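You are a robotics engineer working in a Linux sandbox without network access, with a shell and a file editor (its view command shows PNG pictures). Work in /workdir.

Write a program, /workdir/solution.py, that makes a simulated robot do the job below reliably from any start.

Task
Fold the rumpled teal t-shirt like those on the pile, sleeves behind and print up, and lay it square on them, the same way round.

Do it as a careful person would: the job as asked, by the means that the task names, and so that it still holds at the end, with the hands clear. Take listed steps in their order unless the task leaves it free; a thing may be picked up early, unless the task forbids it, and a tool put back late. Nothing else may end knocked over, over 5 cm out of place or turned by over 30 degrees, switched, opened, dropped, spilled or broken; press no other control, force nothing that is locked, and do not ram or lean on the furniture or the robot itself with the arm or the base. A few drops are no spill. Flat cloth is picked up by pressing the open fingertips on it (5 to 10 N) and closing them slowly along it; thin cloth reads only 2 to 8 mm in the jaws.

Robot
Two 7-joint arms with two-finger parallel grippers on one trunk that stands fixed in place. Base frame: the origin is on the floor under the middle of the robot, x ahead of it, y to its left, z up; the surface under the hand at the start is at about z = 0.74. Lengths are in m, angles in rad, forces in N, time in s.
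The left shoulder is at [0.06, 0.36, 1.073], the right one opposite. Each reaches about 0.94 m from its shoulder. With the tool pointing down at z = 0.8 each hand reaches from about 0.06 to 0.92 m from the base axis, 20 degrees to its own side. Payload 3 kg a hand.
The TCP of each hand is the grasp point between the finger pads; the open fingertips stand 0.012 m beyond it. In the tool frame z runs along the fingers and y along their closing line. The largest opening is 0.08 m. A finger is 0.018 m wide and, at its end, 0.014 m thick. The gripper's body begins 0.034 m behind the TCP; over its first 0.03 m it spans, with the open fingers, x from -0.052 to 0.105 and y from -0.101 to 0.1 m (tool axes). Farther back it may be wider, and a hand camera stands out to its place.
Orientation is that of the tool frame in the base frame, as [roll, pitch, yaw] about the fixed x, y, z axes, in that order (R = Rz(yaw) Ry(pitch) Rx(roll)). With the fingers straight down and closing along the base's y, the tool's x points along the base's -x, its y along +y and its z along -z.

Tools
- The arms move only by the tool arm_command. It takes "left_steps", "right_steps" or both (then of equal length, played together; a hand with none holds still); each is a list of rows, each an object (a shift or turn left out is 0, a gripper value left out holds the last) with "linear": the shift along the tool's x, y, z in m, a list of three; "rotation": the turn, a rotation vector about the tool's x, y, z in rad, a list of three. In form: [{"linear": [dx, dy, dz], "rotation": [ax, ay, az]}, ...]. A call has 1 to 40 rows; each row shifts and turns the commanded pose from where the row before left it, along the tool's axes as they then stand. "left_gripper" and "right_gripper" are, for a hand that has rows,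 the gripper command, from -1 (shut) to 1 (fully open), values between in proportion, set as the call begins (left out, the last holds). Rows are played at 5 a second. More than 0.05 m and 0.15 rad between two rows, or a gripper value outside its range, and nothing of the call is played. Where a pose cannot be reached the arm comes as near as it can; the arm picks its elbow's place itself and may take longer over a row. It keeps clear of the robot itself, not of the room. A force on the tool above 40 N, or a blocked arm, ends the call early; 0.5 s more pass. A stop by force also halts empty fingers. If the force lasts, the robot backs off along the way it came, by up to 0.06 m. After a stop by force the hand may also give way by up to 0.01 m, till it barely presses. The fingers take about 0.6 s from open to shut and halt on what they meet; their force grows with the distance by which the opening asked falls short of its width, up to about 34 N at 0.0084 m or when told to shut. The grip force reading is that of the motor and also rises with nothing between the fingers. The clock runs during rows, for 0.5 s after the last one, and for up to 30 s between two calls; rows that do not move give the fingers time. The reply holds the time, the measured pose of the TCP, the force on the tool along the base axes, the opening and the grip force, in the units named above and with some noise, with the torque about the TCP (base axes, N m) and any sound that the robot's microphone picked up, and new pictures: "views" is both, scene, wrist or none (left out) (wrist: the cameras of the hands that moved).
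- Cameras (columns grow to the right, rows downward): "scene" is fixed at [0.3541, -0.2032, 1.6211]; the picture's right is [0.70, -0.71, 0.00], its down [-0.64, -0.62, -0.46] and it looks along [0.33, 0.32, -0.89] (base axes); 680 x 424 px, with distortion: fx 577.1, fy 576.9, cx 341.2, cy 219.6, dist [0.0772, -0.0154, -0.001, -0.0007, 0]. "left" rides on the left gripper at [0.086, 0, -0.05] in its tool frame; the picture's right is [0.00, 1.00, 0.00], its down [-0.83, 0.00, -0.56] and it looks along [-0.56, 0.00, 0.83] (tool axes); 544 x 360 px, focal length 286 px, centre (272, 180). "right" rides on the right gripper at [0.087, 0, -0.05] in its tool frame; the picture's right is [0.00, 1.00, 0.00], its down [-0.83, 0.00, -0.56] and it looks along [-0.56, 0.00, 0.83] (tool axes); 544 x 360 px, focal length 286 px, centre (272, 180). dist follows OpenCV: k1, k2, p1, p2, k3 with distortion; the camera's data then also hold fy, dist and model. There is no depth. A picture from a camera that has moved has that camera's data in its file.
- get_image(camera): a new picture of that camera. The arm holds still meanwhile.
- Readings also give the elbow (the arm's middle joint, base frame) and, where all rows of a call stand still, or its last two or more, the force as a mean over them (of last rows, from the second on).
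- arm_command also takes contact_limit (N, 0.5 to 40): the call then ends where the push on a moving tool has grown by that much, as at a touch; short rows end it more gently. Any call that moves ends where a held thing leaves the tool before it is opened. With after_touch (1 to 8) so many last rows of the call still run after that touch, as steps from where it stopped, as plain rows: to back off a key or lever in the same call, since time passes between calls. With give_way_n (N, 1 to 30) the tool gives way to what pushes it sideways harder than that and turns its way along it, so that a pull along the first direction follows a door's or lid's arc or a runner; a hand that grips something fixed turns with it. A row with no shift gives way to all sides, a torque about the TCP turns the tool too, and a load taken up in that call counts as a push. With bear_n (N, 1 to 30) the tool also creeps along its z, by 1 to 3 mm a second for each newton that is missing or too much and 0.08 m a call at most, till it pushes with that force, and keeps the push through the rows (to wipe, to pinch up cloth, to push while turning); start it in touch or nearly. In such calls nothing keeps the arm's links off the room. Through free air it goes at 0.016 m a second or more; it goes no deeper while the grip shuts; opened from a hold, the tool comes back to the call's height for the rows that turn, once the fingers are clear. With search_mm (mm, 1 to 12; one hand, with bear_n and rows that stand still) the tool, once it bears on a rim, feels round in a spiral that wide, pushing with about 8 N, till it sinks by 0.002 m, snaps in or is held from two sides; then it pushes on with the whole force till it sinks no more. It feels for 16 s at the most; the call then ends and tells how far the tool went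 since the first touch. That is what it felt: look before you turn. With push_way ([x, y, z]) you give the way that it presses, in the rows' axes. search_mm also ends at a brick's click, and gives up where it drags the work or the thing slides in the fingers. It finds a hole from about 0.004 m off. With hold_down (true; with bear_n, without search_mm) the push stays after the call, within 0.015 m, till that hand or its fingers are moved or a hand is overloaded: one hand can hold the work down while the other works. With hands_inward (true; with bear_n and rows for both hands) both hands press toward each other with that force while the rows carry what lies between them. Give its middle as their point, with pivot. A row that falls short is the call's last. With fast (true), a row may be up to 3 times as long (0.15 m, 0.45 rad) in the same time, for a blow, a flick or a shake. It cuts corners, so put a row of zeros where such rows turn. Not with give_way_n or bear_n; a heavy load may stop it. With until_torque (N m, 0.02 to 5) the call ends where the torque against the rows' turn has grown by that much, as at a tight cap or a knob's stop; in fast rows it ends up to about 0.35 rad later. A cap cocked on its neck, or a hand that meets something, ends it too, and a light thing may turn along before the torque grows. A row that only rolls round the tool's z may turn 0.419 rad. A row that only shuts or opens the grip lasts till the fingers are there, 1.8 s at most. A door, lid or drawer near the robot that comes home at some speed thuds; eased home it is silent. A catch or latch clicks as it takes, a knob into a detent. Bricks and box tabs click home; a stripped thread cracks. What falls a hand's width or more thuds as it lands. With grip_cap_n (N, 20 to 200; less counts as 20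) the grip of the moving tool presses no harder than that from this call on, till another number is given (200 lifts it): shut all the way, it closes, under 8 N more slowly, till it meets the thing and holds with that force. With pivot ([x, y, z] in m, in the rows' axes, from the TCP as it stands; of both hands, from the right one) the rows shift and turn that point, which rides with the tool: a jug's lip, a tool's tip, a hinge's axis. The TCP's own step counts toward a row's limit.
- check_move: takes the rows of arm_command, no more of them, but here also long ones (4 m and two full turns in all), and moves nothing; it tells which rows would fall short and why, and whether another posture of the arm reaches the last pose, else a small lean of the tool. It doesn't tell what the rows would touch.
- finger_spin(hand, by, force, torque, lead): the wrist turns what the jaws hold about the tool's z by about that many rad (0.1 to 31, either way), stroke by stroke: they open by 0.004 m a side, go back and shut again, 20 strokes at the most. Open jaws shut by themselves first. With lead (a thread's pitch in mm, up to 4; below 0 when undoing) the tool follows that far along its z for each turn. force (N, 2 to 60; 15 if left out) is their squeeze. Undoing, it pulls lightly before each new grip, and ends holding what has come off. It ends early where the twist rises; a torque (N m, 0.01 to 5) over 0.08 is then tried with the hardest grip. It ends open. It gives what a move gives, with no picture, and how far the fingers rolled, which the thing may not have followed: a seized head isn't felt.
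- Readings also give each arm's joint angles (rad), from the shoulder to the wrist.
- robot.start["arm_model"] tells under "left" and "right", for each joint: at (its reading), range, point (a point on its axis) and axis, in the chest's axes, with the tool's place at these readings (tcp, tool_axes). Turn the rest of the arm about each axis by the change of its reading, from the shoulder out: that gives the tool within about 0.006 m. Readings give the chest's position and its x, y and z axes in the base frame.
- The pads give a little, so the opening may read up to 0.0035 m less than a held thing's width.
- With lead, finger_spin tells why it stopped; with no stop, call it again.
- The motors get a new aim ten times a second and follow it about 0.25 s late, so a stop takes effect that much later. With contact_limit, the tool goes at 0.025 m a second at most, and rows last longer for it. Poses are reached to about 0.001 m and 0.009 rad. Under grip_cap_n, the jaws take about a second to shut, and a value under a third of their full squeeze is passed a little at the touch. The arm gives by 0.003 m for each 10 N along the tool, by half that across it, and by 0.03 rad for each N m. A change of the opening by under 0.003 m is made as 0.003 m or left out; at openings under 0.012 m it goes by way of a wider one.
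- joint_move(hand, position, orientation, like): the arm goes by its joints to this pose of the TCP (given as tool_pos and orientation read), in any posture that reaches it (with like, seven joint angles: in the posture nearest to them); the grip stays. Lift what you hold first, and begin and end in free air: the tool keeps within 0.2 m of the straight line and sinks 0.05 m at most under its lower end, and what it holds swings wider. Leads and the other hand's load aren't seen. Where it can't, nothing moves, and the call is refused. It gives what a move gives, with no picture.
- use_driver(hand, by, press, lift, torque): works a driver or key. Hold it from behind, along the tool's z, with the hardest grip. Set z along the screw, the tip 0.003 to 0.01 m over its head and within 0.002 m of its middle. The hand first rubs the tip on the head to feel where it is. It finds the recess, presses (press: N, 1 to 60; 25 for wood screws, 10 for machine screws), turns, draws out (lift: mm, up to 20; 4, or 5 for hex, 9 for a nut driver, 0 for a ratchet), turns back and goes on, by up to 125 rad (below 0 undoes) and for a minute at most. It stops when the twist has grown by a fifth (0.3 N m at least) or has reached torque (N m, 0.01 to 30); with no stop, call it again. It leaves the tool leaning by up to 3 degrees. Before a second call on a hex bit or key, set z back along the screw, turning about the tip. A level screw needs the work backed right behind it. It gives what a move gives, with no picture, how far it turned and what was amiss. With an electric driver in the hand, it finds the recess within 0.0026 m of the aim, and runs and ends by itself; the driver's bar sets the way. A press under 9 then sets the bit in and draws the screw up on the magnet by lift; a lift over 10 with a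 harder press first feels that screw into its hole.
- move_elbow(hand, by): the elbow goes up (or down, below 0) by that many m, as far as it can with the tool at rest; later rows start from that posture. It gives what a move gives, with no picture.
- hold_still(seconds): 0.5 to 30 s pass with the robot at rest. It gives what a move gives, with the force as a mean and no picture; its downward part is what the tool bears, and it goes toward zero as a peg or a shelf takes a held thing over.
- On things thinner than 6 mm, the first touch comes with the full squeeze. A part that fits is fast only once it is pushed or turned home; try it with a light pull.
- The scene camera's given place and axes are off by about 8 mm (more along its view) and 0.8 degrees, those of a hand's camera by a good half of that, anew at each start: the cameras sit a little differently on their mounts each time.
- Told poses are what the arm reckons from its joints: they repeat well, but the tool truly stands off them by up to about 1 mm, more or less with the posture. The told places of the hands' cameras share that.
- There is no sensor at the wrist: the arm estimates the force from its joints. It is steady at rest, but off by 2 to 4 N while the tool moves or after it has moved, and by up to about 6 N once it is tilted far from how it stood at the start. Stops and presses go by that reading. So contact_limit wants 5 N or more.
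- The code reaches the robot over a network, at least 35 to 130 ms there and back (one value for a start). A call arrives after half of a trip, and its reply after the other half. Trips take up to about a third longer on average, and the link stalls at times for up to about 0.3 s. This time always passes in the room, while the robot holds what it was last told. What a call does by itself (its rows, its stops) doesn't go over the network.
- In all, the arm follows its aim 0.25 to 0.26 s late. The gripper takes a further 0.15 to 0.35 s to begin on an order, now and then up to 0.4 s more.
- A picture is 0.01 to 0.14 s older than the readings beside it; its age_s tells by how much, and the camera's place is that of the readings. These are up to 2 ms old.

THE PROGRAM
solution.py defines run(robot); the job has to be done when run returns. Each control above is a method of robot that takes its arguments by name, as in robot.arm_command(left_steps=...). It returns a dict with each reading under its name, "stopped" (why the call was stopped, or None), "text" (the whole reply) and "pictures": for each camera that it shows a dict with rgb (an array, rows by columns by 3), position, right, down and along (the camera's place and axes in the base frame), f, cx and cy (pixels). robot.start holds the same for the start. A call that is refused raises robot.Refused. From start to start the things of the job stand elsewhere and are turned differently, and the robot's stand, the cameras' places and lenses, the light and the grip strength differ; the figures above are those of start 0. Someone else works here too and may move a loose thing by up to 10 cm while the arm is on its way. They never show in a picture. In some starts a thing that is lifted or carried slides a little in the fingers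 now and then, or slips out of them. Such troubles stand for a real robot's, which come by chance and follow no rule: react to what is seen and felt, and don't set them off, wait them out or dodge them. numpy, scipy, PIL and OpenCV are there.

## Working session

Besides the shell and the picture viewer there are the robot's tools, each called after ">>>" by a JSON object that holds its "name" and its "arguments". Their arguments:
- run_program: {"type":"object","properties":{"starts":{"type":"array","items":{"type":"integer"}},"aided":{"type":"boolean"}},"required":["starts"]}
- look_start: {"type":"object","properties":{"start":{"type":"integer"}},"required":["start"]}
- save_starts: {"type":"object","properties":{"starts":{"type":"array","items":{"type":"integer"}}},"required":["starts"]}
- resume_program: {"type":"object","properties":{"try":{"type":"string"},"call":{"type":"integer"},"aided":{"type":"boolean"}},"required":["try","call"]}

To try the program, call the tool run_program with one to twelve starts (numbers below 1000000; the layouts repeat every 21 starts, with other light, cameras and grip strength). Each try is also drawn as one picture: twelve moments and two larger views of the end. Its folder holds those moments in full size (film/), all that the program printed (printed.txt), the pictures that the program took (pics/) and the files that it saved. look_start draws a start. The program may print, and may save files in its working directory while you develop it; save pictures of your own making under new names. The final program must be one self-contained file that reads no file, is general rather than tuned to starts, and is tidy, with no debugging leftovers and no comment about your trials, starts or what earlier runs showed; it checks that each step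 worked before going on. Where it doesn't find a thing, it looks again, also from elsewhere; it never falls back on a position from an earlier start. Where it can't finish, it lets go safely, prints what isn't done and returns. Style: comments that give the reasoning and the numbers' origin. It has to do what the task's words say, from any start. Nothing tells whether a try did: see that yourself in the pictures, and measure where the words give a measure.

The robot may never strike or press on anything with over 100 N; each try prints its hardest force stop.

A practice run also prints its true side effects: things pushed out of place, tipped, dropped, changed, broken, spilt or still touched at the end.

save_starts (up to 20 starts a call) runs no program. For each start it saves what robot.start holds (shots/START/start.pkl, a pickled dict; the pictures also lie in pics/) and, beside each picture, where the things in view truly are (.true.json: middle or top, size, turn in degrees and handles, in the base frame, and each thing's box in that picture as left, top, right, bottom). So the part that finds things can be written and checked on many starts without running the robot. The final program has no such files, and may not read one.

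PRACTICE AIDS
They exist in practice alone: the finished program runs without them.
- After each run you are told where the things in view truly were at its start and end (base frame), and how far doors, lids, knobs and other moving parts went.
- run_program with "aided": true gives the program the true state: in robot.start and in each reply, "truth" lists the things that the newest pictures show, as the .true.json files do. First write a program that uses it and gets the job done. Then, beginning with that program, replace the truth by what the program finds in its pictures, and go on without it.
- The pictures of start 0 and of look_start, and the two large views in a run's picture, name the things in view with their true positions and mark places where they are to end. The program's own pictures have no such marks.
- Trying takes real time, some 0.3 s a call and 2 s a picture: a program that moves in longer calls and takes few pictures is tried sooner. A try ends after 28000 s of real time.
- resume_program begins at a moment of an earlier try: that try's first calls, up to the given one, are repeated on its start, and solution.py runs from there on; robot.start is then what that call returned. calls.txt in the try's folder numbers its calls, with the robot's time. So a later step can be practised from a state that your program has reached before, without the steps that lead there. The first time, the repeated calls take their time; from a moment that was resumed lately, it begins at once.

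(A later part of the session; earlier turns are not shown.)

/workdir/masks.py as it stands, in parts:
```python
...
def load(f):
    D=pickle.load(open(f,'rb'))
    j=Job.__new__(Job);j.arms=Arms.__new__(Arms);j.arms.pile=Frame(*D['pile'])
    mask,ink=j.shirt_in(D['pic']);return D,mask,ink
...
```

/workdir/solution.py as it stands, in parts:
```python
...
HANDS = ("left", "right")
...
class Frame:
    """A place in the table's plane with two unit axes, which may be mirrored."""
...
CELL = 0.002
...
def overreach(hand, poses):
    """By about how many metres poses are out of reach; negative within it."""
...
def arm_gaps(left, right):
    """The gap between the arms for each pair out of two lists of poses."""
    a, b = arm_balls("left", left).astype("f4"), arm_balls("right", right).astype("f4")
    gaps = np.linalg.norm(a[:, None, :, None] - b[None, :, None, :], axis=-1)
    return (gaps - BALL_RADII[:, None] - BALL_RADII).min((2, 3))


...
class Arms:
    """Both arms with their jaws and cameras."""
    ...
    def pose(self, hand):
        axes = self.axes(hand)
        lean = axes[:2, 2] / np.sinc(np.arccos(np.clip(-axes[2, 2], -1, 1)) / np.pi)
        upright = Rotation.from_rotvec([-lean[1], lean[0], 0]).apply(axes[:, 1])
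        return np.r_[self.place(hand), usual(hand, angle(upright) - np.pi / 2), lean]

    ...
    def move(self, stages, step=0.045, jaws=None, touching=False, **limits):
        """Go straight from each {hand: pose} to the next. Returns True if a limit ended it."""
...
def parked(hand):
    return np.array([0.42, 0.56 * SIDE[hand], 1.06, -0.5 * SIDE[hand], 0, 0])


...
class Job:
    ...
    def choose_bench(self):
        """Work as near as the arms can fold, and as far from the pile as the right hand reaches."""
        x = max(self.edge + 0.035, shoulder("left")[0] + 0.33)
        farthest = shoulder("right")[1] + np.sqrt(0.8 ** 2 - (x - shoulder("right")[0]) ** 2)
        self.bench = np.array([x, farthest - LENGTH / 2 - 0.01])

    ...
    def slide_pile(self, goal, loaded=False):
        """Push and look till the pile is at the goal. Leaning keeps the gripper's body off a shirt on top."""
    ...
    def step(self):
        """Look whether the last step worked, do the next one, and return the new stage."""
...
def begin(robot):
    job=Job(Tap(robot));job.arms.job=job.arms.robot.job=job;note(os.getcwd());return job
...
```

```bash
cd /workdir; cat src/e_job.py
```

```text
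# ---------------------------------------------------------------- the job
#
# The shirt is folded on the "bench": the table along its near edge in front of the robot. It
# lies there across the robot's view with its collar to the left, so that the left hand always
# takes the farther of two grips and the arms never cross.

WIDTH = 0.18                 # of the folded shirt, like the pile's
FOLD_LINE = WIDTH / 2        # from the shirt's middle line
LOW = TABLE + 0.024          # height of a hand that lets go of cloth just above the table
INWARDS = {hand: -SIDE[hand] * np.pi / 2 for hand in HANDS}
ALL_WAYS = np.arange(0, 2 * np.pi, np.pi / 12)


class Job:
    def __init__(self, robot):
        self.arms = Arms(robot)
        self.edge = None     # x of the table's near edge
        self.bench = None    # middle of the line along which the shirt's near fold is laid
        self.home = None     # where the pile belongs
        self.stage = "heap"  # how the last step should have left the shirt
        self.turns = 0       # turn-overs since it was last shaken out
        self.misses = 0      # pinches in a row that came up empty
        self.picks = 0       # corners picked from heaps

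    # -- looking

    def viewpoint(self, hand, target, distance):
        """The reachable pose that looks most nearly straight down on a target."""
        poses = np.array([camera_pose(at(target, TABLE), heading * SIDE[hand], lean, distance)
                          for heading in (0, -0.4, -0.8, -1.2) for lean in (-0.45, -0.3, -0.15, 0, 0.15)])
        return poses[np.maximum(overreach(hand, poses), -0.005).argmin()]

    def survey(self):
        """Find the pile and the table's edge, and learn how the cameras sit."""
        arms = self.arms
        for x, y in ((0.46, 0.27), (0.55, 0.2), (0.42, 0.45)):
            arms.move([{hand: np.array([x, y * SIDE[hand], 1.28, 0, -0.35, 0]) for hand in HANDS}], jaws=0.08)
            pictures = [arms.picture(hand) for hand in HANDS]
            piles = [pile for picture in pictures[::-1] for pile in find_folded(picture, PILE_TOP - 0.005)]
            if piles:
                break
        else:
            raise Setback("no pile of folded shirts is in sight")
        arms.pile = piles[0]
        for hand in HANDS:
            self.calibrate(hand)
        self.find_pile()
        self.home = arms.pile
        left = remounted(pictures[0], arms.mount_error["left"])
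        # The floor is less than half as bright as the table.
        red = np.median(redraw(left, TABLE)[:, np.abs(MAP[0, :, 1] - y) < 0.2, 0], axis=1)
        xs = MAP[:, 0, 0]
        self.edge = xs[(xs < 0.62) & (red < 0.5 * np.median(red[np.abs(xs - 0.7) < 0.1]))].max()
        self.choose_bench()

    def calibrate(self, hand):
        """Find a camera's error on its mount from the pile's print, seen in six different ways.

        Uncorrected it puts things up to 2 cm off, more than a pinch at an edge allows."""
        arms = self.arms
        mark = at(arms.pile.world((-PRINT_BELOW, 0)), PILE_TOP - 0.005)
        outwards = angle(mark - shoulder(hand))
        arms.move([{OTHER[hand]: parked(OTHER[hand])}])
        pictures, pixels = [], []
        for turn, right, down, wish in ((-0.9, 0.55, -0.3, 0.35), (-0.5, -0.55, 0.05, 0.5), (0, 0, 0.3, 0.6),
                                        (0.7, -0.55, -0.3, 0.3), (1.5, 0.55, 0.05, 0.55), (2.6, 0, -0.35, 0.45)):
            ways = sorted(itertools.product(np.arange(0.25, 0.7, 0.05), (-0.45, -0.2, 0, 0.2, 0.4)),
                          key=lambda w: abs(w[0] - wish) + 0.1 * abs(w[1]))
            poses = np.array([camera_pose(mark, outwards - SIDE[hand] * turn, lean, distance,
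                                          (right * SIDE[hand], down)) for distance, lean in ways])
            free = ((overreach(hand, poses) < -0.005) & (poses[:, 2] > 0.93) & (poses[:, 0] > 0.36)
                    & (arm_gaps(*[poses if h == hand else parked(h)[None] for h in HANDS]).ravel() > 0.1))
            if not free.any():
                continue
            arms.move([{hand: poses[free.argmax()]}])
            picture = arms.raw_picture(hand)
            marks = [m for m in print_marks(redraw(picture, mark[2])) if np.linalg.norm(m - mark[:2]) < 0.05]
            if marks:
                pictures.append(picture)
                pixels.append(project(picture, at(marks[0], mark[2])))

        def misfit(x):
            seen = [project(remounted(p, x[:6]), mark + x[6:]) - pixel for p, pixel in zip(pictures, pixels)]
            # Pixels are good to 0.5; the mounts to 4 mm and 0.4 degrees along each axis.
            return np.r_[np.ravel(seen) / 0.5, x / np.repeat([0.004, 0.007, 0.05], 3)]

        fit = least_squares(misfit, np.zeros(9), loss="soft_l1", f_scale=2, x_scale=0.005)
        arms.mount_error[hand] = fit.x[:6]
        note("cal", hand, len(pixels), fit.fun.round(1), (mark + fit.x[6:]).round(4))

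    def choose_bench(self):
        """Work as near as the arms can fold, and as far from the pile as the right hand reaches."""
        x = max(self.edge + 0.035, shoulder("left")[0] + 0.33)
        farthest = shoulder("right")[1] + np.sqrt(0.8 ** 2 - (x - shoulder("right")[0]) ** 2)
        self.bench = np.array([x, farthest - LENGTH / 2 - 0.01])

    def sight_pile(self, top):
        """Update the pile's place from the right camera. Returns whether it was found."""
        arms = self.arms
        for pile in find_folded(arms.picture("right"), top - 0.005):
            if np.linalg.norm(pile.origin - arms.pile.origin) < 0.13:
                arms.pile = pile
                return True
        return False

    def view_pile(self):
        self.arms.move([{"left": parked("left"), "right": self.viewpoint("right", self.arms.pile.origin, 0.42)}],
                       jaws=0.08)

    def find_pile(self, top=PILE_TOP):
        self.view_pile()
        return self.sight_pile(top)

    def shirt_in(self, picture, z=TABLE + 0.003):
        """Masks of the shirt and of its print, without the pile; None if it does not show."""
        cloth, ink = cloth_and_print(redraw(picture, z))
        eye = picture["position"]
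        for level in (z, PILE_TOP):
            cloth &= self.arms.pile.beyond(eye[:2] + (MAP - eye[:2]) * (eye[2] - level) / (eye[2] - z),
                                           PILE_SIZE) > 0.016
        found = regions(ndimage.binary_opening(cloth, iterations=2), 0.004)
        return (found[0], found[0] & ink) if found else None

    def look(self, z=TABLE + 0.003):
        """With the hands clear, look at the pile again and at the shirt, if need be from elsewhere."""
        arms = self.arms
        for aside in (0, 0.3, -0.25):
            views = {"left": self.viewpoint("left", self.bench + [0.16, aside], 0.54),
                     "right": self.viewpoint("right", arms.pile.origin - [0, 0.1], 0.42)}
            if arm_gaps(views["left"][None], views["right"][None]) < 0.06:
                views["right"] = parked("right")
            arms.move([views], jaws=0.08)
            before = arms.pile.origin
            if self.sight_pile(PILE_TOP) and np.linalg.norm(arms.pile.origin - before) > 0.03:
                # Someone else has moved the pile; it then belongs where they put it.
                self.home = Frame(self.home.origin + arms.pile.origin - before, self.home.heading)
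            seen = self.shirt_in(arms.picture("left"), z)
            if seen:
                return seen
        return None

    # -- spreading the shirt out

    def pinch_corner(self, mask, directions, preferred):
        """Pinch the slimmest corner that stands out in one of the directions. Returns the hand, or None."""
        arms, points, choices = self.arms, MAP[mask], []
        for a in directions:
            point = tip(points, way(a), 0.022 + 0.006 * self.misses)
            if point[0] < self.edge + 0.015 or arms.pile.beyond(point, PILE_SIZE) < 0.05:
                continue
            bulk = np.sum(np.linalg.norm(points - point, axis=1) < 0.04) * CELL ** 2
            choices += [(bulk + 0.002 * (hand != preferred), hand, point, a) for hand in HANDS
                        if arms.choose({hand: (at(point, TABLE), a)}, 0.8, True)[1] <= 0]
        if not choices:
            return None
        choices.sort(key=lambda choice: choice[0])
        _, hand, point, a = choices[0]
        if self.stage == "heap":  # another corner for each new heap, lest the same thing happen again
            _, hand, point, a = choices[2 * (self.picks % 4) % len(choices)]
            self.picks += 1
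        self.pinch_alone(hand, point, a)
        return hand

    def pinch_alone(self, hand, point, heading):
        self.arms.move([{OTHER[hand]: parked(OTHER[hand])}])
        self.arms.pinch({hand: (point, heading)}, swing=0.8, clear=0.1)

    def pinch_lowest(self, holder):
        """Let the shirt hang from one hand, trail it out, and pinch its far end with the other."""
        arms, free, side = self.arms, OTHER[holder], SIDE[holder]
        # It hangs 0.55 m long at most; the hand ends far enough off to drag its end straight.
        top = np.array([self.bench[0] + 0.1, self.bench[1] - 0.05 - 0.1 * side, TABLE + 0.56])
        while arms.choose({holder: (top, INWARDS[holder] / 2)})[1] > 0:
            top[1] += 0.02 * side
        path = [arms.place(holder) + [0, 0, 0.18], top, at(top + [0, 0.45 * side, 0], TABLE + 0.15)]
        stages = [arms.choose({holder: (point, INWARDS[holder] / 2)})[0] for point in path]
        stages[0][free] = parked(free)
        arms.move(stages)
        arms.move([{free: self.viewpoint(free, top[:2] + [0.02, 0.02 * side], 0.38)}], jaws=0.08)
        for deeper in (0, 0.01):
            seen = self.shirt_in(arms.picture(free))
            if not seen:
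                raise Setback("the shirt's trailing end is not in sight")
            view = arms.pose(free)
            try:
                arms.pinch({free: (tip(MAP[seen[0]], [0, -side], 0.02 + deeper), INWARDS[free] * 0.8)})
                return free
            except Miss:
                arms.release([free])
                arms.move([{free: view}], jaws=0.08)
        raise Setback("the fingers missed the shirt's trailing end")

    def lay(self, span, x, skew=0.0, turn=0.0):
        """Stretch the held shirt to span, let it hang, and drag it flat towards the robot.

        The left hand ends at x and the right one skew nearer; on the way both turn by turn."""
        arms = self.arms
        drop = FOLD_LINE + SLEEVE_TIP[1]
        line = Frame((x - skew / 2, self.bench[1]), -np.arcsin(skew / span))

        def pair(ahead, height, apart):
            return {hand: at(line.world((ahead, SIDE[hand] * apart / 2)), height) for hand in HANDS}

        # Its lower end touches down 8 cm too far out, so that the last stretch smooths it.
        far = drop + 0.08
        while far > 0.2 and arms.choose({hand: (point, arms.pose(hand)[3] + turn)
                                         for hand, point in pair(far, TABLE + drop, span).items()})[1] > 0:
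            far -= 0.01
        apart = min(span - 0.02, np.linalg.norm(arms.place("left") - arms.place("right")))
        rise = max(TABLE + 0.12, *(arms.place(hand)[2] for hand in HANDS))
        arms.move(arms.through([{hand: at(arms.place(hand), rise) for hand in HANDS}])
                  + arms.through([pair(far - 0.03, TABLE + drop + 0.05, apart)], turn + line.heading))
        arms.move([{hand: arms.shifted(hand, at(SIDE[hand] * (span - apart) / 2 * line.aside, 0)) for hand in HANDS}],
                  step=0.005, contact_limit=8)
        span = np.linalg.norm(arms.place("left") - arms.place("right"))
        note("span", apart, span, arms.reading["left_wrist_force"], arms.reading["right_wrist_force"])
        arms.move(arms.through([pair(far, TABLE + drop + 0.02, span), pair(far - 0.08, TABLE + drop - 0.06, span),
                                pair(0.08, TABLE + 0.07, span), pair(0, LOW, span)]))

    def shake_out(self, holder):
        """From one corner, get hold of the opposite one, and lay the shirt down by the two.

        Whatever is held, the end that hangs lowest is a corner; the end that hangs lowest from a
        corner lies diagonally opposite. Laid down by them, the shirt shows its neck and one shoulder."""
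        self.pinch_lowest(holder)
        self.lay(0.49, self.bench[0])
        self.arms.release(HANDS)
        self.turns = 0
        return "shaken"

    def turn_over(self, mask, neck, shirt, tuck):
        """Lift the far side by shoulder and hem corner, and lay the shirt down turned over.

        The shoulder is held at the fold line, so its sleeve comes to lie on top and the other
        side falls open. With tuck, the hem corner is then folded in over the same line. The jaws
        close along the seams: elsewhere they may take only the upper of the two layers."""
        arms = self.arms
        deeper = 0.004 * self.misses
        # The jaws gather 15 mm from either side, so the grip lies that far beyond the fold line.
        top = neck.world((0.405 - deeper, FOLD_LINE + 0.017))
        corner = hem_corner(mask, neck)
        line = angle(top - corner) - np.pi / 2
        if shirt:
            hem, span = (corner + 0.01 * shirt.along + (0.004 - deeper) * shirt.aside, line), 0.377
        else:  # the corner is still folded to a point, which is taken whole
            hem, span = (corner + deeper * unit(top - corner), line + INWARDS["right"]), 0.396
        arms.pinch({"left": (top, angle(-neck.along - 0.37 * neck.aside)), "right": hem})
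        self.lay(span, self.bench[0], skew=tuck * (HALF_WIDTH - 0.011 - FOLD_LINE), turn=-line)
        if tuck:
            self.fold(arms.place("left")[:2], way(0), LOW)
        arms.release(HANDS)
        self.turns += 1
        return "tucked" if tuck else "turned"

    def near_fold(self, mask, shirt):
        """How far off the middle line the near side lies at hem and shoulder, or None if askew."""
        along, aside = shirt.local(rim(mask)).T
        edge = (aside < 0) & (along > 0.03) & (along < 0.38)
        line = np.polyfit(along[edge], aside[edge], 1)
        ends, bulge = np.polyval(line, [0, 0.42]), np.abs(np.polyval(line, along[edge]) - aside[edge]).max()
        note("near", ends, bulge)
        return ends if np.abs(ends + FOLD_LINE).max() < 0.022 and bulge < 0.015 else None

    # -- folding

    def fold(self, line, normal, height, arch=0.7):
        """Carry what the hands hold over a line in an arch, to its mirror image."""
        arms = self.arms
        held = {hand: arms.place(hand) for hand in HANDS}
        out = {hand: (p[:2] - line) @ normal for hand, p in held.items()}
        stages = [{hand: at(p[:2] - normal * out[hand] * (1 - np.cos(a)),
                            p[2] + (height - p[2]) * a / np.pi + arch * abs(out[hand]) * np.sin(a))
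                   for hand, p in held.items()} for a in np.linspace(0, np.pi, 6)[1:]]
        arms.move(arms.through(stages), step=0.03)

    def fold_far_side(self, mask, neck, shirt, ends):
        """Fold flank and sleeve in, to the pile's width from the near fold."""
        hem, top = shirt.world([(0, ends[0] + WIDTH), (0.42, ends[1] + WIDTH)])
        points = MAP[mask]
        sleeve = tip(points[shirt.local(points)[:, 0] > 0.24], shirt.aside, 0.016 + 0.005 * self.misses)
        corner = hem_corner(mask, neck) + 0.004 * self.misses * (shirt.along - shirt.aside)
        line = angle(sleeve - corner) - np.pi / 2
        for short in np.arange(0, 0.05, 0.01):  # take the sleeve farther in if its tip is out of reach
            wishes = {hand: (at(grip, TABLE), line + INWARDS[hand])
                      for hand, grip in zip(HANDS, (sleeve - short * shirt.aside, corner))}
            if self.arms.choose(wishes, 0.8, True)[1] <= 0:
                break
        self.arms.pinch(wishes, swing=0.8)
        self.fold(hem, across(unit(top - hem)), LOW + 0.004)
        self.arms.brush_off(-shirt.aside)
        return "strip"

    def pinch_end(self, grips, heading, opening):
        """Pinch two corners that lie close together, with the jaws closing along heading."""
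        arms = self.arms
        wishes = {hand: (at(grip, TABLE + 0.001), heading + INWARDS[hand]) for hand, grip in grips.items()}
        poses, fault = arms.choose(wishes, 0.2, True, [0])
        note("fault", fault, *grips.values())
        # Each hand comes in from its own side, so that the arms do not meet on the way.
        arms.move([{hand: poses[hand] + [0, 0.14 * SIDE[hand], 0.14, 0, 0, 0] for hand in HANDS}])
        arms.pinch(wishes, swing=0.2, opening=opening, flips=[0])

    def part_hands(self):
        self.arms.move([{hand: self.arms.shifted(hand, [0, 0.12 * SIDE[hand], 0.05]) for hand in HANDS}])

    def fold_in_half(self, mask):
        """Fold the hem onto the shoulders. The print is then underneath."""
        strip, size, fill = rectangle(mask)
        note("strip", size, fill)
        if np.any(np.abs(size - (LENGTH, WIDTH)) > 0.03) or fill < 0.85:
            raise Setback("the sides did not fold straight")
        self.pinch_end(end_corners(mask, strip, 0.011 + 0.004 * self.misses), strip.heading, 0.03)
        # The hem is to end under the sloping shoulders, 22 mm short of the collar's corners.
        self.fold(strip.world((0.011, 0)), strip.along, LOW + 0.008, arch=0.8)
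        self.arms.brush_off(-strip.along)
        self.part_hands()
        return "packet"

    def abreast(self, frame, ahead, z, half):
        """Poses for both hands side by side in a frame, their jaws closing along it."""
        return self.arms.choose({hand: (at(frame.world((ahead, SIDE[hand] * half)), z),
                                        usual(hand, frame.heading + INWARDS[hand])) for hand in HANDS}, 0.2)[0]

    def stack(self, mask):
        """Lift the folded shirt by the corners of its fold, and lay it on the pile turned over."""
        arms = self.arms
        packet, size, fill = rectangle(mask)
        note("packet", size, fill)
        if np.any(np.abs(size - (0.215, WIDTH)) > 0.03) or fill < 0.84:
            raise Setback("the halves did not fold square")
        self.slide_pile(self.station())
        self.pinch_end(end_corners(mask, packet, 0.018 + 0.004 * self.misses), packet.heading, 0.04)
        left, right = (arms.place(hand)[:2] for hand in HANDS)
        grip, half = Frame((left + right) / 2, angle(left - right) - np.pi / 2), np.linalg.norm(left - right) / 2
        hang = packet.local(grip.origin)[0] + size[0] / 2 - 0.012  # less what the jaws have gathered
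        high = TABLE + hang + 0.1
        arms.move([self.abreast(grip, -back * hang, z, half)
                   for back, z in ((0.05, TABLE + 0.07), (0.25, TABLE + 0.15), (0.7, high))], step=0.03)
        self.peek()
        # The collar touches down 3 cm too far out and is dragged into place.
        last = size[0] / 2 - hang
        path = [(hang + 0.04, hang + 0.05), (hang + 0.03, hang + 0.02), (0.05, 0.055), (0, 0.03)]
        here, there = grip.world((-0.7 * hang, 0)), arms.pile.world((last + path[0][0], 0))
        turn = wrap(arms.pile.heading - grip.heading)
        arms.move([self.abreast(Frame(here + t * (there - here), grip.heading + t * turn), 0, high, half)
                   for t in (0.25, 0.5, 0.75, 1)], step=0.03)
        self.peek()
        arms.move([self.abreast(arms.pile, last + ahead, PILE_TOP + up, half) for ahead, up in path], step=0.02)
        arms.brush_off(-arms.pile.along)
        self.part_hands()
        return "stacked"

    def peek(self):
        pass

    def lies_neatly(self):
        """Whether the shirt on the pile shows its print in place and keeps within the pile's outline."""
        self.view_pile()
        picture, pile = self.arms.picture("right"), self.arms.pile
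        cloth, ink = cloth_and_print(redraw(picture, PILE_TOP + 0.01))
        tops = [top for top in find_folded(picture, PILE_TOP + 0.015) if pile.beyond(top.origin, PILE_SIZE) < 0]
        if not tops:
            note("neat: no top")
            return False
        offset, turned = pile.local(tops[0].origin), wrap(tops[0].heading - pile.heading)
        outside = pile.beyond(rim(regions(cloth, 0.004)[0]), PILE_SIZE).max()
        note("neat", offset, turned, outside, area(ink))
        return np.abs(offset).max() < 0.02 and abs(turned) < 0.15 and outside < 0.03

    # -- moving the pile

    def station(self):
        """The nearest place to the pile's left at which both hands can lay the shirt on it."""
        for shift in np.arange(0, 0.35, 0.02):
            pile = Frame(self.arms.pile.origin + [0, shift], self.home.heading)
            if all(self.arms.choose({hand: (at(pile.world((ahead, SIDE[hand] * 0.075)), PILE_TOP + up),
                                            pile.heading + INWARDS[hand]) for hand in HANDS}, 0, up < 0.1, [0])[1] <= 0
                   for ahead, up in ((0.15, 0.24), (-0.1, 0.02))):
                break
        return pile

    def push_pile(self, goal, lean):
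        """Push the pile by its side towards a goal, with open fingers, as far as one hand can."""
        arms, pile = self.arms, self.arms.pile
        offset = goal.origin - pile.origin
        facing = Frame(pile.origin, pile.heading + np.clip(wrap(goal.heading - pile.heading), -0.1, 0.1))
        normal = np.sign(offset @ pile.aside) * facing.aside
        slant = np.clip(wrap(angle(offset) - angle(normal)), -0.6, 0.6)
        direction = way(angle(normal) + slant)
        # The fingers straddle the line of the push through the pile's middle, so it does not turn.
        touch = pile.origin - 0.1 * normal - np.clip(0.09 * np.tan(slant), -0.025, 0.025) * across(normal)
        path = [touch - 0.025 * normal, *(touch + np.linspace(0, offset @ direction, 20)[:, None] * direction)]
        plans = []
        for hand in HANDS[::-1]:
            poses = np.array([[*p, TABLE + 0.018, facing.heading + INWARDS[hand], *(lean * normal)] for p in path])
            plans.append((hand, poses[np.maximum.accumulate(overreach(hand, poses)) < 0]))
        hand, poses = max(plans, key=lambda plan: len(plan[1]))
        if len(poses) < 3:
            raise Setback("the pile cannot be pushed from here")
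        up = np.array([0, 0, 1, 0, 0, 0])
        arms.move([{hand: poses[0] + 0.12 * up, OTHER[hand]: parked(OTHER[hand])}, {hand: poses[0] + 0.02 * up},
                   {hand: poses[0]}], jaws=0.08)
        # The fingers rise a little as they go, since pressing the pile down would jam it.
        jammed = arms.move([{hand: poses[1]}, {hand: poses[-1] + 0.004 * up}], step=0.005, contact_limit=15)
        note("push", hand, offset, jammed, arms.reading[hand + "_wrist_force"])
        arms.pile = Frame(pile.origin + arms.place(hand)[:2] - touch, facing.heading)
        arms.move([{hand: arms.shifted(hand, at(-back * normal, rise))} for back, rise in ((0.015, 0.005), (0.04, 0.12))])

    def slide_pile(self, goal, loaded=False):
        """Push and look till the pile is at the goal. Leaning keeps the gripper's body off a shirt on top."""
        for _ in range(6):
            if abs(self.arms.pile.local(goal.origin)[1]) < 0.015:
                return
            self.push_pile(goal, 0.3 * loaded)
            seen = self.find_pile(PILE_TOP + 0.02 * loaded)
            note("pile", seen, self.arms.pile.origin - goal.origin, self.arms.pile.heading)
        raise Setback("the pile would not slide")

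    def pile_left(self):
        return self.arms.pile.world(FOLDED)[:, 1].max()

    def make_room(self, mask):
        """Push the pile off the bench, after taking the shirt away from it."""
        if self.arms.pile.beyond(MAP[mask], PILE_SIZE).min() < 0.07 and self.pinch_corner(mask, ALL_WAYS, "left"):
            self.put_down(lifted=True)
        else:
            excess = self.pile_left() - (self.bench[1] - 0.28)
            self.slide_pile(Frame(self.arms.pile.origin - [0, excess], self.home.heading))
        return "heap"

    # -- after a setback

    def take_off_pile(self):
        """Pinch whatever lies on the pile, somewhere else each time, and take it to the bench."""
        pile = self.arms.pile
        self.picks += 1
        self.pinch_alone("right", at(pile.world(0.04 * way(2.4 * self.picks)), PILE_TOP + 0.002), pile.heading)
        self.put_down(lifted=True)
        return "heap"

    def put_down(self, lifted=False):
        """Lay whatever is still held on the bench, away from the pile, let go and raise the hands."""
        arms = self.arms
        for hand in sorted(arms.holding, key=lambda h: arms.place(h)[2]):
            if len(arms.holding) == 1 and (lifted or arms.place(hand)[2] > TABLE + 0.08):
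                spot = np.array([self.bench[0] + 0.14, max(self.bench[1], self.pile_left() + 0.28)])
                high = max(arms.place(hand)[2], TABLE + 0.4)
                arms.move([{OTHER[hand]: arms.shifted(OTHER[hand], [0, 0.1 * SIDE[OTHER[hand]], 0.08])},
                           {OTHER[hand]: parked(OTHER[hand])}])
                arms.move([arms.choose({hand: (point, INWARDS[hand] / 2)})[0]
                           for point in (arms.place(hand) + [0, 0, 0.15], at(spot, high), at(spot, TABLE + 0.1))])
            arms.release([hand], opening=0.06, rise=0.04)
        arms.set_jaws(HANDS, 0.06)
        arms.move([{hand: arms.shifted(hand, [0, 0, max(0.01, 0.9 - arms.place(hand)[2])]) for hand in HANDS}])
        self.part_hands()

    # -- one step at a time

    def step(self):
        """Look whether the last step worked, do the next one, and return the new stage."""
        if self.stage == "stacked":
            return "done" if self.lies_neatly() else self.take_off_pile()
        seen = self.look(TABLE + (0.01 if self.stage == "packet" else 0.003))
        if not seen:
            return self.take_off_pile()
        mask, ink = seen
        if self.stage == "packet":
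            return self.stack(mask)
        if self.stage == "strip":
            return self.fold_in_half(mask)
        if self.stage == "heap":
            return self.step_from_heap(mask)
        return self.step_from_laid(mask, area(ink) > 0.0002)

    def step_from_heap(self, mask):
        if self.pile_left() > self.bench[1] - 0.255:
            return self.make_room(mask)
        first = self.pinch_corner(mask, ALL_WAYS, "left")
        if not first:
            return self.take_off_pile()
        holder = self.pinch_lowest(first)
        self.arms.release([first], opening=0.08, rise=0.05)
        return self.shake_out(holder)

    def step_from_laid(self, mask, print_up):
        # A flat neck fits within 4.5 mm, other outlines by 5 mm at best. A shirt that has just
        # been turned over is known to show its neck, if a little bent.
        neck = find_neck(mask, 0.005 if self.stage == "shaken" else 0.008)
        if not neck:
            # The corner that lies farthest out is mostly one of the hem, which the right hand should hold.
            holder = self.pinch_corner(mask, [-0.4, 0, 0.4], "right")
            return self.shake_out(holder) if holder else "heap"
        shirt = flat_side(mask, neck)
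        note("fit", self.stage, neck.mirror, bool(shirt), print_up, area(mask))
        if shirt and self.stage == "tucked" and not print_up:
            ends = self.near_fold(mask, shirt)
            if ends is not None:
                return self.fold_far_side(mask, neck, shirt, ends)
        # Each turn-over rolls the two layers a little against each other; hanging sets them right.
        if neck.along[1] < 0 or self.turns >= 3 or self.stage == "tucked":
            self.pinch_alone("left", neck.world((0.387 - 0.005 * self.misses, 0.15)),
                             angle(neck.along + 0.37 * neck.aside))
            return self.shake_out("left")
        # The near sleeve can hide the whole print, so only a print that is seen counts.
        return self.turn_over(mask, neck, shirt, tuck=print_up)

    def fold_and_stack(self):
        """Go step by step till the shirt lies on the pile. Returns whether it does."""
        for _ in range(50):
            try:
                self.stage, self.misses = self.step(), 0
            except Setback as setback:
                note("SETBACK", self.stage, setback)
                self.misses += 1
                if self.stage != "stacked" and (not isinstance(setback, Miss) or self.misses > 2):
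                    self.stage, self.misses = "heap", 0
                self.put_down()
            note("STAGE", self.stage)
            if self.stage == "done":
                return True
        return False
```

```bash
cd /workdir; cat src/z_dev.py src/x6.py; cat t3.py fake.py; cat seq.py masks.py
```

```text
import pickle,time,os,sys,traceback
np.set_printoptions(precision=3,suppress=True,linewidth=220)
def note(*a):
    with open('log.txt','a') as f: print(*[round(float(x),4) if isinstance(x,(float,np.floating)) else x for x in a],file=f)
class Tap:
    def __init__(s,r): s.r=r;s.start=r.start;s.n=0;s.Refused=r.Refused;s.truth=None;s.t=0;s.cap=620
    def arm_command(s,**k):
        if s.t>s.cap and not s.job.arms.holding and s.job.stage in ('heap','shaken'): raise RuntimeError('cap')
        t=time.time();L=s.r.arm_command(**k);s.n+=1;s.t=L['time_s']
        who=[f.name for f in traceback.extract_stack() if f.name not in('arm_command','command','move','run','<module>')][-2:]
        note(s.n,'t=%.1f'%L['time_s'],'/'.join(who),*[x for h in HANDS if h+'_steps' in k for x in (h[0].upper(),np.array(L[h+'_tool_pos']),'w%.1f'%(1000*L[h+'_width']),'g%.0f'%L[h+'_finger_force'],'fz%.0f'%L[h+'_wrist_force'][2])],(L['stopped'] or '')[:110],'r%.0f'%(time.time()-t))
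        return L
    def get_image(s,**k):
        L=s.r.get_image(**k);s.n+=1;s.truth=L.get('truth');return L
_pic=Arms.picture
def picture(s,hand):
    p=_pic(s,hand);st=[f.name for f in traceback.extract_stack()]
    name=[n for n in st if n not in('look','picture','<listcomp>','sight_pile')][-1].replace('step',s.job.stage)
    c=s.job.bench+[0.16,0] if s.job.bench is not None else (0.6,0.1)
    if hand=='right' and 'pinch_lowest' not in st and s.pile: c=s.pile.origin
    s.file='%03d_%s_%s.pkl'%(s.robot.n,name,hand[0]);s.D={'pic':p,'truth':s.robot.truth,'centre':c,'marks':[],'pile':s.pile and (s.pile.origin,s.pile.heading)}
    pickle.dump(s.D,open(s.file,'wb'));return p
Arms.picture=picture
_pinch=Arms.pinch
def pinch(s,wishes,*a,**k):
    if hasattr(s,'D'): s.D['marks']+=[w[0] for w in wishes.values()];pickle.dump(s.D,open(s.file,'wb'))
    try: return _pinch(s,wishes,*a,**k)
    finally: note('   pose',*[s.pose(h)[3:] for h in wishes])
Arms.pinch=pinch
def begin(robot):
    job=Job(Tap(robot));job.arms.job=job.arms.robot.job=job;note(os.getcwd());return job
def snap(job): job.arms.robot.get_image(camera='scene')
Job.peek=snap
def run(robot):
    job=begin(robot)
    try:
        job.survey();note('edge',job.edge,'bench',job.bench,'home',job.home.origin,job.home.heading)
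        pickle.dump((job.home.origin,job.home.heading,job.arms.mount_error,job.edge,job.bench),open('state.pkl','wb'))
        job.fold_and_stack();snap(job)
        job.slide_pile(job.home,True);note('FINISHED')
    except Exception:
        note(traceback.format_exc())
"""kinematic check of the end game for all layouts"""
import sys,os
os.makedirs('/tmp/fk',exist_ok=True);os.chdir('/tmp/fk');os.system('rm -f *')
exec(open('/workdir/solution.py').read())
LAY={0:(.669,-.326,-8,.43),1:(.561,-.347,10,.39),2:(.662,-.359,-8,.43),3:(.531,-.257,-5,.33),5:(.678,-.285,-8,.48),6:(.516,-.425,-18,.29),7:(.634,-.34,-30,.39),8:(.589,-.179,20,.33),9:(.677,-.333,5,.39),10:(.618,-.418,0,.39),13:(.466,-.256,28,.16),15:(.673,-.225,-20,.45),16:(.71,-.412,-2,.48),17:(.595,-.428,16,.33)}
class Fake:
    class Refused(Exception): pass
    def __init__(s): s.start=pickle.load(open('/workdir/shots/3/start.pkl','rb'));s.L=dict(s.start)
    def arm_command(s,**k):
        L=s.L=dict(s.L);L['stopped']=None
        for h in HANDS:
            p=np.array(L[h+'_tool_pos']);R=Rotation.from_euler('xyz',L[h+'_orientation'])
            for r in k.get(h+'_steps',[]):
                assert np.linalg.norm(r['linear'])<=0.05 and np.linalg.norm(r.get('rotation',[0]))<=0.15
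                p=p+R.apply(r['linear']);R=R*Rotation.from_rotvec(r.get('rotation',[0,0,0]))
            L[h+'_tool_pos']=p;L[h+'_orientation']=R.as_euler('xyz')
            if h+'_gripper' in k: L[h+'_width']=max(0.003,(k[h+'_gripper']+1)*0.04)
        L['time_s']+=0.5+0.2*max(len(k.get(h+'_steps',[])) for h in HANDS);return L
    def get_image(s,camera): return {}
_mv=Arms.move;W=[]
def mv(s,stages,*a,**k):
    prev={h:s.pose(h) for h in HANDS};worst=[9,-9,-9]
    for g in stages:
        nx={h:g.get(h,prev[h]) for h in HANDS}
        for t in np.linspace(0,1,6):
            P={h:prev[h]+t*(nx[h]-prev[h]) for h in HANDS}
            worst=[min(worst[0],arm_gaps(P['left'][None],P['right'][None])[0,0]),*[max(w,overreach(h,P[h])) for w,h in zip(worst[1:],HANDS)]]
        prev=nx
    who=traceback.extract_stack()[-2]
    if worst[0]<0.015 or max(worst[1:])>0.004: W.append('%s:%d %s'%(who.name,who.lineno,np.array(worst)))
    return _mv(s,stages,*a,**k)
Arms.move=mv;Arms.picture=lambda s,h:None;find_folded=lambda *a:[]
for v in map(int,sys.argv[1].split(',')):
  for st in (map(int,sys.argv[2].split(',')) if len(sys.argv)>2 else LAY):
    x,y,h,e=LAY[st];job=begin(Fake());job.arms.pile=Frame((x,y),np.radians(h));job.edge=e;job.choose_bench();W.clear()
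    job.arms.move([{h:parked(h) for h in HANDS}])
    strip=Frame(job.bench+[0.115,0.025],-np.pi/2+0.13);packet=Frame(strip.world((0.11 if v in(1,4) else -0.11,0)),strip.heading)
    ms=[strip.beyond(MAP,np.array([0.435,0.18]))<0,packet.beyond(MAP,np.array([0.22,0.18]))<0]
    job.shirt_in=lambda *a:(lambda m:(m,m&False))(ms.pop(0))
    g=job.station(v<3)
    try: finish(job,v)
    except Setback as e: W.append('SETBACK %s'%e)
    print('V',v,'st',st,'bench',job.bench,'station',g.origin,'end',job.arms.pile.origin-(x,y),*W,sep=' | ')
"""dry run: kinematic fake robot, pictures re-rendered from a flat map"""
import sys,os,pickle,glob,time
os.makedirs('/tmp/fk',exist_ok=True);os.chdir('/tmp/fk');os.system('rm -f *')
exec(open('/workdir/solution.py').read())
class Fake:
    class Refused(Exception): pass
    def __init__(s,st,seq):
        s.start=pickle.load(open('/workdir/shots/%d/start.pkl'%st,'rb'));s.L=dict(s.start);s.seq=seq;s.k=0
        s.base=[pickle.load(open('/workdir/runs/006_start%d/%s.pkl'%(st,n),'rb')) for n in ('sr','sl')]
        s.start['truth']=s.base[0]['truth']+s.base[1]['truth']
    def arm_command(s,**k):
        L=s.L=dict(s.L);L['stopped']=None
        for h in HANDS:
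            p=np.array(L[h+'_tool_pos']);R=Rotation.from_euler('xyz',L[h+'_orientation'])
            assert len(k.get(h+'_steps',[]))<=40
            for r in k.get(h+'_steps',[]):
                assert np.linalg.norm(r['linear'])<=0.05 and np.linalg.norm(r.get('rotation',[0]))<=0.15
                p=p+R.apply(r['linear']);R=R*Rotation.from_rotvec(r.get('rotation',[0,0,0]))
            L[h+'_tool_pos']=p;L[h+'_orientation']=R.as_euler('xyz')
            if h+'_gripper' in k: L[h+'_width']=max(0.003,(k[h+'_gripper']+1)*0.04)
        L['time_s']+=0.5+0.2*max(len(k.get(h+'_steps',[])) for h in HANDS);return L
    def get_image(s,camera):
        if camera=='scene': return {}
        R=Rotation.from_euler('xyz',s.L[camera+'_orientation']);p=dict(position=np.array(s.L[camera+'_tool_pos'])+R.apply([0.086,0,-0.05]),right=R.apply([0,1,0]),down=R.apply(unit([-0.83,0,-0.56])),along=R.apply(unit([-0.56,0,0.83])),f=286,cx=272,cy=180)
        v,u=np.mgrid[:360,:544];d=p['along']+((u-272)/286)[...,None]*p['right']+((v-180)/286)[...,None]*p['down']
        P=p['position']+d*((0.777-p['position'][2])/np.minimum(d[...,2],-1e-3))[...,None]
        ims=[cv2.remap(b['pic']['rgb'],*np.moveaxis(project(b['pic'],P).astype('f4'),-1,0),1) for b in s.base]
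        p['rgb']=np.where(ims[0].any(-1,keepdims=True)&(P[...,1:2]<0.15),ims[0],ims[1]);return {'pictures':{camera:p}}
run(Fake(int(sys.argv[1]),[]));os.system('cut -c1-200 log.txt|head -%s'%sys.argv[2])
import sys,glob,os,pickle
os.chdir('/workdir')
for f in 'a_head b_vision'.split(): exec(open('src/%s.py'%f).read())
# seq.py runno scale glob [starts]: one row per start of the overview pictures
no,sc,pat=sys.argv[1],float(sys.argv[2]),sys.argv[3];only=sys.argv[4:]
rows=[]
for d in sorted(glob.glob('runs/%s_*'%no),key=lambda s:int(s.split('start')[1].split('_')[0])):
    if only and d.split('start')[1] not in only: continue
    row=[]
    for f in sorted(sum([glob.glob(d+'/'+p+'.pkl') for p in pat.split(',')],[])):
        D=pickle.load(open(f,'rb'));c=D['centre'];r=CELL/sc;n=int(0.23/r);m=int(0.3/r)
        X,Y=np.meshgrid(c[0]-0.02-r*np.arange(-n,n),c[1]-r*np.arange(-m,m),indexing='ij')
        uv=project(D['pic'],np.stack([X,Y,np.full_like(X,0.744)],-1)).astype('f4')
        im=cv2.remap(D['pic']['rgb'],uv[...,0],uv[...,1],cv2.INTER_LINEAR)[...,::-1]
        im=np.ascontiguousarray((255*(im/255.)**0.65).astype('u1'))
        px=lambda q:(int(m+(c[1]-q[1])/r),int(n+(c[0]-0.02-q[0])/r))
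        for t in D.get('truth') or []:
            if t['name']=='teal t-shirt':
                for i,q in enumerate(t['own_corners']+[t['neck']]): cv2.circle(im,px(q),2,[(0,0,255),(0,128,255),(255,0,255),(255,0,0),(255,255,255)][i],-1)
        for q in D['marks']: cv2.drawMarker(im,px(q),(0,255,255),cv2.MARKER_CROSS,7)
        cv2.putText(im,d[14:]+'/'+os.path.basename(f)[:7],(3,12),0,0.4,(0,0,0),1);row.append(im)
    if row: rows.append(row)
per=max(1,1980//rows[0][0].shape[1]);Z=np.zeros_like(rows[0][0])
if max(map(len,rows))*2<=per: rows=[sum([r+[Z]*(max(map(len,rows))-len(r)) for r in rows],[])];per-=per%1
rows=[r[i:i+per] for r in rows for i in range(0,len(r),per)];n=max(map(len,rows))
cv2.imwrite('m.png',np.vstack([np.hstack(r+[Z]*(n-len(r))) for r in rows]))
import sys,glob,os,pickle
os.chdir('/workdir')
for f in 'a_head b_vision c_arm d_arms e_job'.split(): exec(open('src/%s.py'%f).read())
def load(f):
    D=pickle.load(open(f,'rb'))
    j=Job.__new__(Job);j.arms=Arms.__new__(Arms);j.arms.pile=Frame(*D['pile'])
    mask,ink=j.shirt_in(D['pic']);return D,mask,ink
def files(pat): return sorted(glob.glob('runs/'+pat+'.pkl'),key=lambda s:(s[5:8],int(s.split('start')[1].split('/')[0].split('_')[0]),s))
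def tile(D,mask,draw,txt,sc=0.8):
    c=MAP[mask];c=(c.min(0)+c.max(0))/2;r=CELL/sc;n=int(0.22/r);m=int(0.3/r)
    X,Y=np.meshgrid(c[0]-r*np.arange(-n,n),c[1]-r*np.arange(-m,m),indexing='ij')
    uv=project(D['pic'],np.stack([X,Y,np.full_like(X,0.744)],-1)).astype('f4')
    im=cv2.remap(D['pic']['rgb'],uv[...,0],uv[...,1],cv2.INTER_LINEAR)[...,::-1]
    im=np.ascontiguousarray((255*(im/255.)**0.65).astype('u1'))
    px=lambda q:(int(m+(c[1]-q[1])/r),int(n+(c[0]-q[0])/r))
    for P,col,rad in draw:
        for q in P: cv2.circle(im,px(q),rad,col,-1)
    for i,t in enumerate(txt): cv2.putText(im,t,(3,12+12*i),0,0.38,(0,0,0),1)
    return im
def save(ims,per=8,name='m.png'):
    while len(ims)%per: ims.append(np.zeros_like(ims[0]))
    cv2.imwrite(name,np.vstack([np.hstack(ims[i:i+per]) for i in range(0,len(ims),per)]))
```

```bash
cd /workdir; ls runs/012_start0/*.pkl runs/012_start6/*.pkl runs/016_start0/*.pkl runs/015_start6/*.pkl runs/013_start0/*.pkl; grep -v "t=" runs/012_start0/log.txt | head -60
```

```text
runs/012_start0/002_survey_l.pkl
runs/012_start0/003_survey_r.pkl
runs/012_start0/027_spread_r.pkl
runs/012_start0/028_spread_l.pkl
runs/012_start0/035_pinch_lowest_r.pkl
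runs/012_start0/043_pinch_lowest_l.pkl
runs/012_start0/053_spread_r.pkl
runs/012_start0/054_spread_l.pkl
runs/012_start0/064_spread_r.pkl
runs/012_start0/065_spread_l.pkl
runs/012_start0/076_spread_r.pkl
runs/012_start0/077_spread_l.pkl
runs/012_start0/085_halve_r.pkl
runs/012_start0/086_halve_l.pkl
runs/012_start0/096_halve_r.pkl
runs/012_start0/097_halve_l.pkl
runs/012_start0/109_top_view_r.pkl
runs/012_start0/state.pkl
runs/012_start6/002_survey_l.pkl
runs/012_start6/003_survey_r.pkl
runs/012_start6/023_spread_r.pkl
runs/012_start6/024_spread_l.pkl
runs/012_start6/031_pinch_lowest_r.pkl
runs/012_start6/039_pinch_lowest_l.pkl
runs/012_start6/049_spread_r.pkl
runs/012_start6/050_spread_l.pkl
runs/012_start6/058_spread_r.pkl
runs/012_start6/059_spread_l.pkl
runs/012_start6/066_pinch_lowest_r.pkl
runs/012_start6/074_pinch_lowest_l.pkl
runs/012_start6/084_spread_r.pkl
runs/012_start6/085_spread_l.pkl
runs/012_start6/092_pinch_lowest_r.pkl
runs/012_start6/102_spread_r.pkl
runs/012_start6/103_spread_l.pkl
runs/012_start6/112_spread_r.pkl
runs/012_start6/113_spread_l.pkl
runs/012_start6/120_pinch_lowest_r.pkl
runs/012_start6/128_pinch_lowest_l.pkl
runs/012_start6/state.pkl
runs/013_start0/002_far_r.pkl
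runs/013_start0/003_far_l.pkl
runs/013_start0/011_halve_r.pkl
runs/013_start0/012_halve_l.pkl
runs/013_start0/022_carry_r.pkl
runs/013_start0/023_carry_l.pkl
runs/015_start6/002_survey_l.pkl
runs/015_start6/003_survey_r.pkl
runs/015_start6/023_find_pile_r.pkl
runs/015_start6/028_find_pile_r.pkl
runs/015_start6/033_find_pile_r.pkl
runs/015_start6/038_find_pile_r.pkl
runs/015_start6/043_find_pile_r.pkl
runs/015_start6/048_find_pile_r.pkl
runs/015_start6/053_find_pile_r.pkl
runs/015_start6/058_find_pile_r.pkl
runs/015_start6/063_find_pile_r.pkl
runs/016_start0/002_carry_r.pkl
runs/016_start0/003_carry_l.pkl
runs/016_start0/009_find_pile_r.pkl
runs/016_start0/024_find_pile_r.pkl
runs/016_start0/031_find_pile_r.pkl
/workdir/runs/012_start0
cal right 6 [ 0.  -0.2  0.1 -0.5 -0.2  0.3 -0.2  0.3 -0.1 -0.   0.6  0.2  0.4  2.   1.2 -1.5 -0.1  1.1  0.6 -0.  -0. ] [ 0.63  -0.319  0.776]
cal left 4 [ 0.1  0.   0.4 -0.1 -0.4  0.3  0.2 -0.3  1.1 -0.3  0.8  0.4  0.5  0.6  0.5 -0.  -0. ] [ 0.63  -0.319  0.776]
edge 0.434 bench [0.469 0.081]
fit None False False 0.0 0.0278
   pose [-1.569  0.004 -0.197]
   pose [ 1.255 -0.005  0.012]
   pose [-1.257  0.002  0.   ]
span 0.4281 0.4925 [-1.2, -1.9, -1.4] [1.8, 3.0, -1.1]
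fit shaken True False 0.0 0.1018
   pose [-2.245  0.002 -0.004] [ 0.906  0.002 -0.004]
span 0.377 0.3971 [0.0, -3.0, -0.1] [1.9, 3.0, -1.5]
fit turned True True 0.001 0.1102
   pose [-1.351  0.005  0.001] [ 1.795  0.006 -0.001]
span 0.377 0.3974 [-1.7, -2.8, -0.6] [2.3, 1.2, -0.8]
fit tucked True True 0.0 0.105
near [-0.098 -0.079] 0.0048
   pose [-1.641  0.001 -0.   ] [ 1.51   0.006 -0.   ]
strip [0.433 0.177] 0.9216 0.0
   pose [ 0.186 -0.483 -0.094] [0.188 0.303 0.052]
packet [0.198 0.188] 0.8597 0.0033
   pose [ 0.241  0.007 -0.002]
hanging 0.0042
top 0 [(array([0.011, 0.002]), np.float64(0.076911662724374))]
truth {'name': 'teal t-shirt', 'centre': [0.692, -0.326, 0.799], 'corners': [[0.588, -0.398, 0.792], [0.787, -0.39, 0.827], [0.8, -0.235, 0.759], [0.616, -0.253, 0.791]], 'top_z': 0.832, 'own_corners': [[0.782, -0.302, 0.791], [0.735, -0.379, 0.786], [0.741, -0.31, 0.796], [0.8, -0.235, 0.759]], 'lies_open': 0.27, 'neck': [0.787, -0.336, 0.772]}
```

```bash
cd /workdir; cat > t4.py <<'EOF'
"""kinematic dry run of the whole state machine with recorded masks"""
import sys,os,glob,time
os.makedirs('/tmp/fk',exist_ok=True);os.chdir('/tmp/fk');os.system('rm -f *')
exec(open('/workdir/solution.py').read())
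LAY={0:(.669,-.326,-8,.43),1:(.561,-.347,10,.39),3:(.531,-.257,-5,.33),4:(.561,.026,14,.2),5:(.678,-.285,-8,.48),6:(.516,-.425,-18,.29),7:(.634,-.34,-30,.39),8:(.589,-.179,20,.33),13:(.466,-.256,28,.16),15:(.673,-.225,-20,.45),16:(.71,-.412,-2,.48),17:(.595,-.428,16,.33)}
class Fake:
    class Refused(Exception): pass
    def __init__(s): s.start=pickle.load(open('/workdir/shots/3/start.pkl','rb'));s.L=dict(s.start)
    def arm_command(s,**k):
        L=s.L=dict(s.L);L['stopped']=None
        for h in HANDS:
            p=np.array(L[h+'_tool_pos']);R=Rotation.from_euler('xyz',L[h+'_orientation'])
            for r in k.get(h+'_steps',[]):
                assert np.linalg.norm(r['linear'])<=0.05 and np.linalg.norm(r.get('rotation',[0]))<=0.15
                p=p+R.apply(r['linear']);R=R*Rotation.from_rotvec(r.get('rotation',[0,0,0]))
            L[h+'_tool_pos']=p;L[h+'_orientation']=R.as_euler('xyz')
            if h+'_gripper' in k: L[h+'_width']=max(0.003,(k[h+'_gripper']+1)*0.04)
        L['time_s']+=0.5+0.2*max(len(k.get(h+'_steps',[])) for h in HANDS);return L
    def get_image(s,camera): return {}
def rec(f):
    D=pickle.load(open('/workdir/runs/'+f+'.pkl','rb'));j=Job.__new__(Job);j.arms=Arms.__new__(Arms);j.arms.pile=Frame(*D['pile']);return j.shirt_in(D['pic'])
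REC={k:rec(f) for k,f in dict(heap='012_start0/028_spread_l',low0='012_start0/035_pinch_lowest_r',low1='012_start0/043_pinch_lowest_l',shaken='012_start0/054_spread_l',turned='012_start0/065_spread_l',tucked='012_start0/077_spread_l',strip='013_start0/012_halve_l',packet='013_start0/023_carry_l').items()}
_mv=Arms.move;W=[]
def mv(s,stages,*a,**k):
    prev={h:s.pose(h) for h in HANDS};worst=[9,-9,-9];spin=0
    for g in stages:
        nx={h:g.get(h,prev[h]) for h in HANDS}
        for t in np.linspace(0,1,6):
            P={h:prev[h]+t*(nx[h]-prev[h]) for h in HANDS}
            worst=[min(worst[0],arm_gaps(P['left'][None],P['right'][None])[0,0]),*[max(w,overreach(h,P[h])) for w,h in zip(worst[1:],HANDS)]]
        spin=max([spin]+[abs(nx[h][3]-prev[h][3]) for h in s.holding])
        prev=nx
    who=traceback.extract_stack()[-3:-1]
    if worst[0]<0.015 or max(worst[1:])>0.004 or spin>1.2: W.append('%s %s:%d %s spin %.1f'%(s.job.stage,who[0].name+'/'+who[1].name,who[1].lineno,np.array(worst),spin))
    return _mv(s,stages,*a,**k)
Arms.move=mv;Arms.picture=lambda s,h:h;find_folded=lambda *a:[]
for st in (map(int,sys.argv[1].split(',')) if len(sys.argv)>1 else LAY):
    x,y,h,e=LAY[st];job=begin(Fake());job.home=job.arms.pile=Frame((x,y),np.radians(h));job.edge=e;job.choose_bench();W.clear()
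    job.arms.move([{h:parked(h) for h in HANDS}]);t0=time.time()
    def shirt_in(hand,z=0):
        k=job.stage
        if 'pinch_lowest' in [f.name for f in traceback.extract_stack()]: k='low0' if hand=='right' else 'low1'
        sh=np.round(-(job.bench-[0.469,0.081])/CELL).astype(int)
        return [np.roll(m,sh,(0,1)) for m in REC[k]]
    job.shirt_in=shirt_in;job.lies_neatly=lambda:True
    seq=[]
    try:
        while job.stage!='done' and len(seq)<12: job.stage=job.step();seq.append('%s@%.0f'%(job.stage,job.arms.robot.t))
        job.slide_pile(job.home,True)
    except Setback as e: W.append('SETBACK %s'%e)
    print('st',st,'bench',job.bench,'end',job.arms.pile.origin-(x,y),*seq,'cpu %.0f'%(time.time()-t0));print(*['    '+w for w in W],sep='\n')
EOF
python t4.py
```

```text
st 0 bench [0.465 0.1  ] end [-0.  0.] shaken@56 turned@74 tucked@95 strip@111 packet@132 stacked@178 done@178 cpu 20

st 1 bench [0.425 0.122] end [0. 0.] shaken@56 turned@74 tucked@94 strip@111 packet@132 stacked@163 done@163 cpu 20

st 3 bench [0.39  0.139] end [0. 0.] shaken@55 turned@73 tucked@94 strip@110 packet@131 stacked@162 done@162 cpu 22

st 4 bench [0.39  0.139] end [0. 0.] heap@28 shaken@81 turned@99 tucked@119 strip@135 packet@156 stacked@186 done@186 cpu 15

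st 5 bench [0.515 0.068] end [0. 0.] shaken@66 turned@85 tucked@106 strip@122 cpu 13
    heap step_from_heap/pinch_lowest:722 [ 0.352 -0.003 -0.08 ] spin 3.1
    SETBACK the cloth is out of reach
st 6 bench [0.39  0.139] end [ 0. -0.] shaken@55 turned@74 tucked@95 strip@111 packet@132 stacked@176 done@176 cpu 20
    strip fold_in_half/pinch_end:844 [ 0.186 -0.079  0.008] spin 0.0
    strip pinch/pinch:490 [ 0.047 -0.086  0.008] spin 0.0
st 7 bench [0.425 0.122] end [0. 0.] shaken@56 turned@74 tucked@94 strip@111 packet@132 stacked@179 done@179 cpu 19

st 8 bench [0.39  0.139] end [0. 0.] heap@22 heap@42 heap@63 heap@83 heap@103 heap@122 heap@144 heap@164 heap@183 heap@203 heap@224 heap@244 cpu 7
    heap make_room/put_down:994 [ 0.491 -0.059 -0.08 ] spin 1.3
    heap make_room/put_down:994 [ 0.491 -0.059 -0.08 ] spin 1.3
    heap make_room/put_down:994 [ 0.491 -0.059 -0.08 ] spin 1.3
st 13 bench [0.39  0.139] end [0. 0.] shaken@55 turned@73 tucked@94 strip@110 packet@131 stacked@162 done@162 cpu 19

st 15 bench [0.485 0.088] end [0. 0.] heap@22 heap@42 heap@67 heap@88 heap@107 heap@127 heap@152 heap@173 heap@192 heap@212 heap@237 heap@258 cpu 4
    heap make_room/put_down:994 [ 0.458 -0.006 -0.08 ] spin 2.0
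    heap make_room/put_down:994 [ 0.458 -0.006 -0.08 ] spin 2.0
    heap make_room/put_down:994 [ 0.458 -0.006 -0.08 ] spin 2.0
st 16 bench [0.515 0.068] end [0. 0.] shaken@65 turned@84 tucked@106 strip@121 cpu 9
    heap step_from_heap/pinch_lowest:722 [ 0.352 -0.002 -0.08 ] spin 3.1
    SETBACK the cloth is out of reach
st 17 bench [0.39  0.139] end [0. 0.] shaken@55 turned@74 tucked@95 strip@111 packet@132 stacked@176 done@176 cpu 12
    strip fold_in_half/pinch_end:844 [ 0.186 -0.079  0.008] spin 0.0
    strip pinch/pinch:490 [ 0.047 -0.086  0.008] spin 0.0
```

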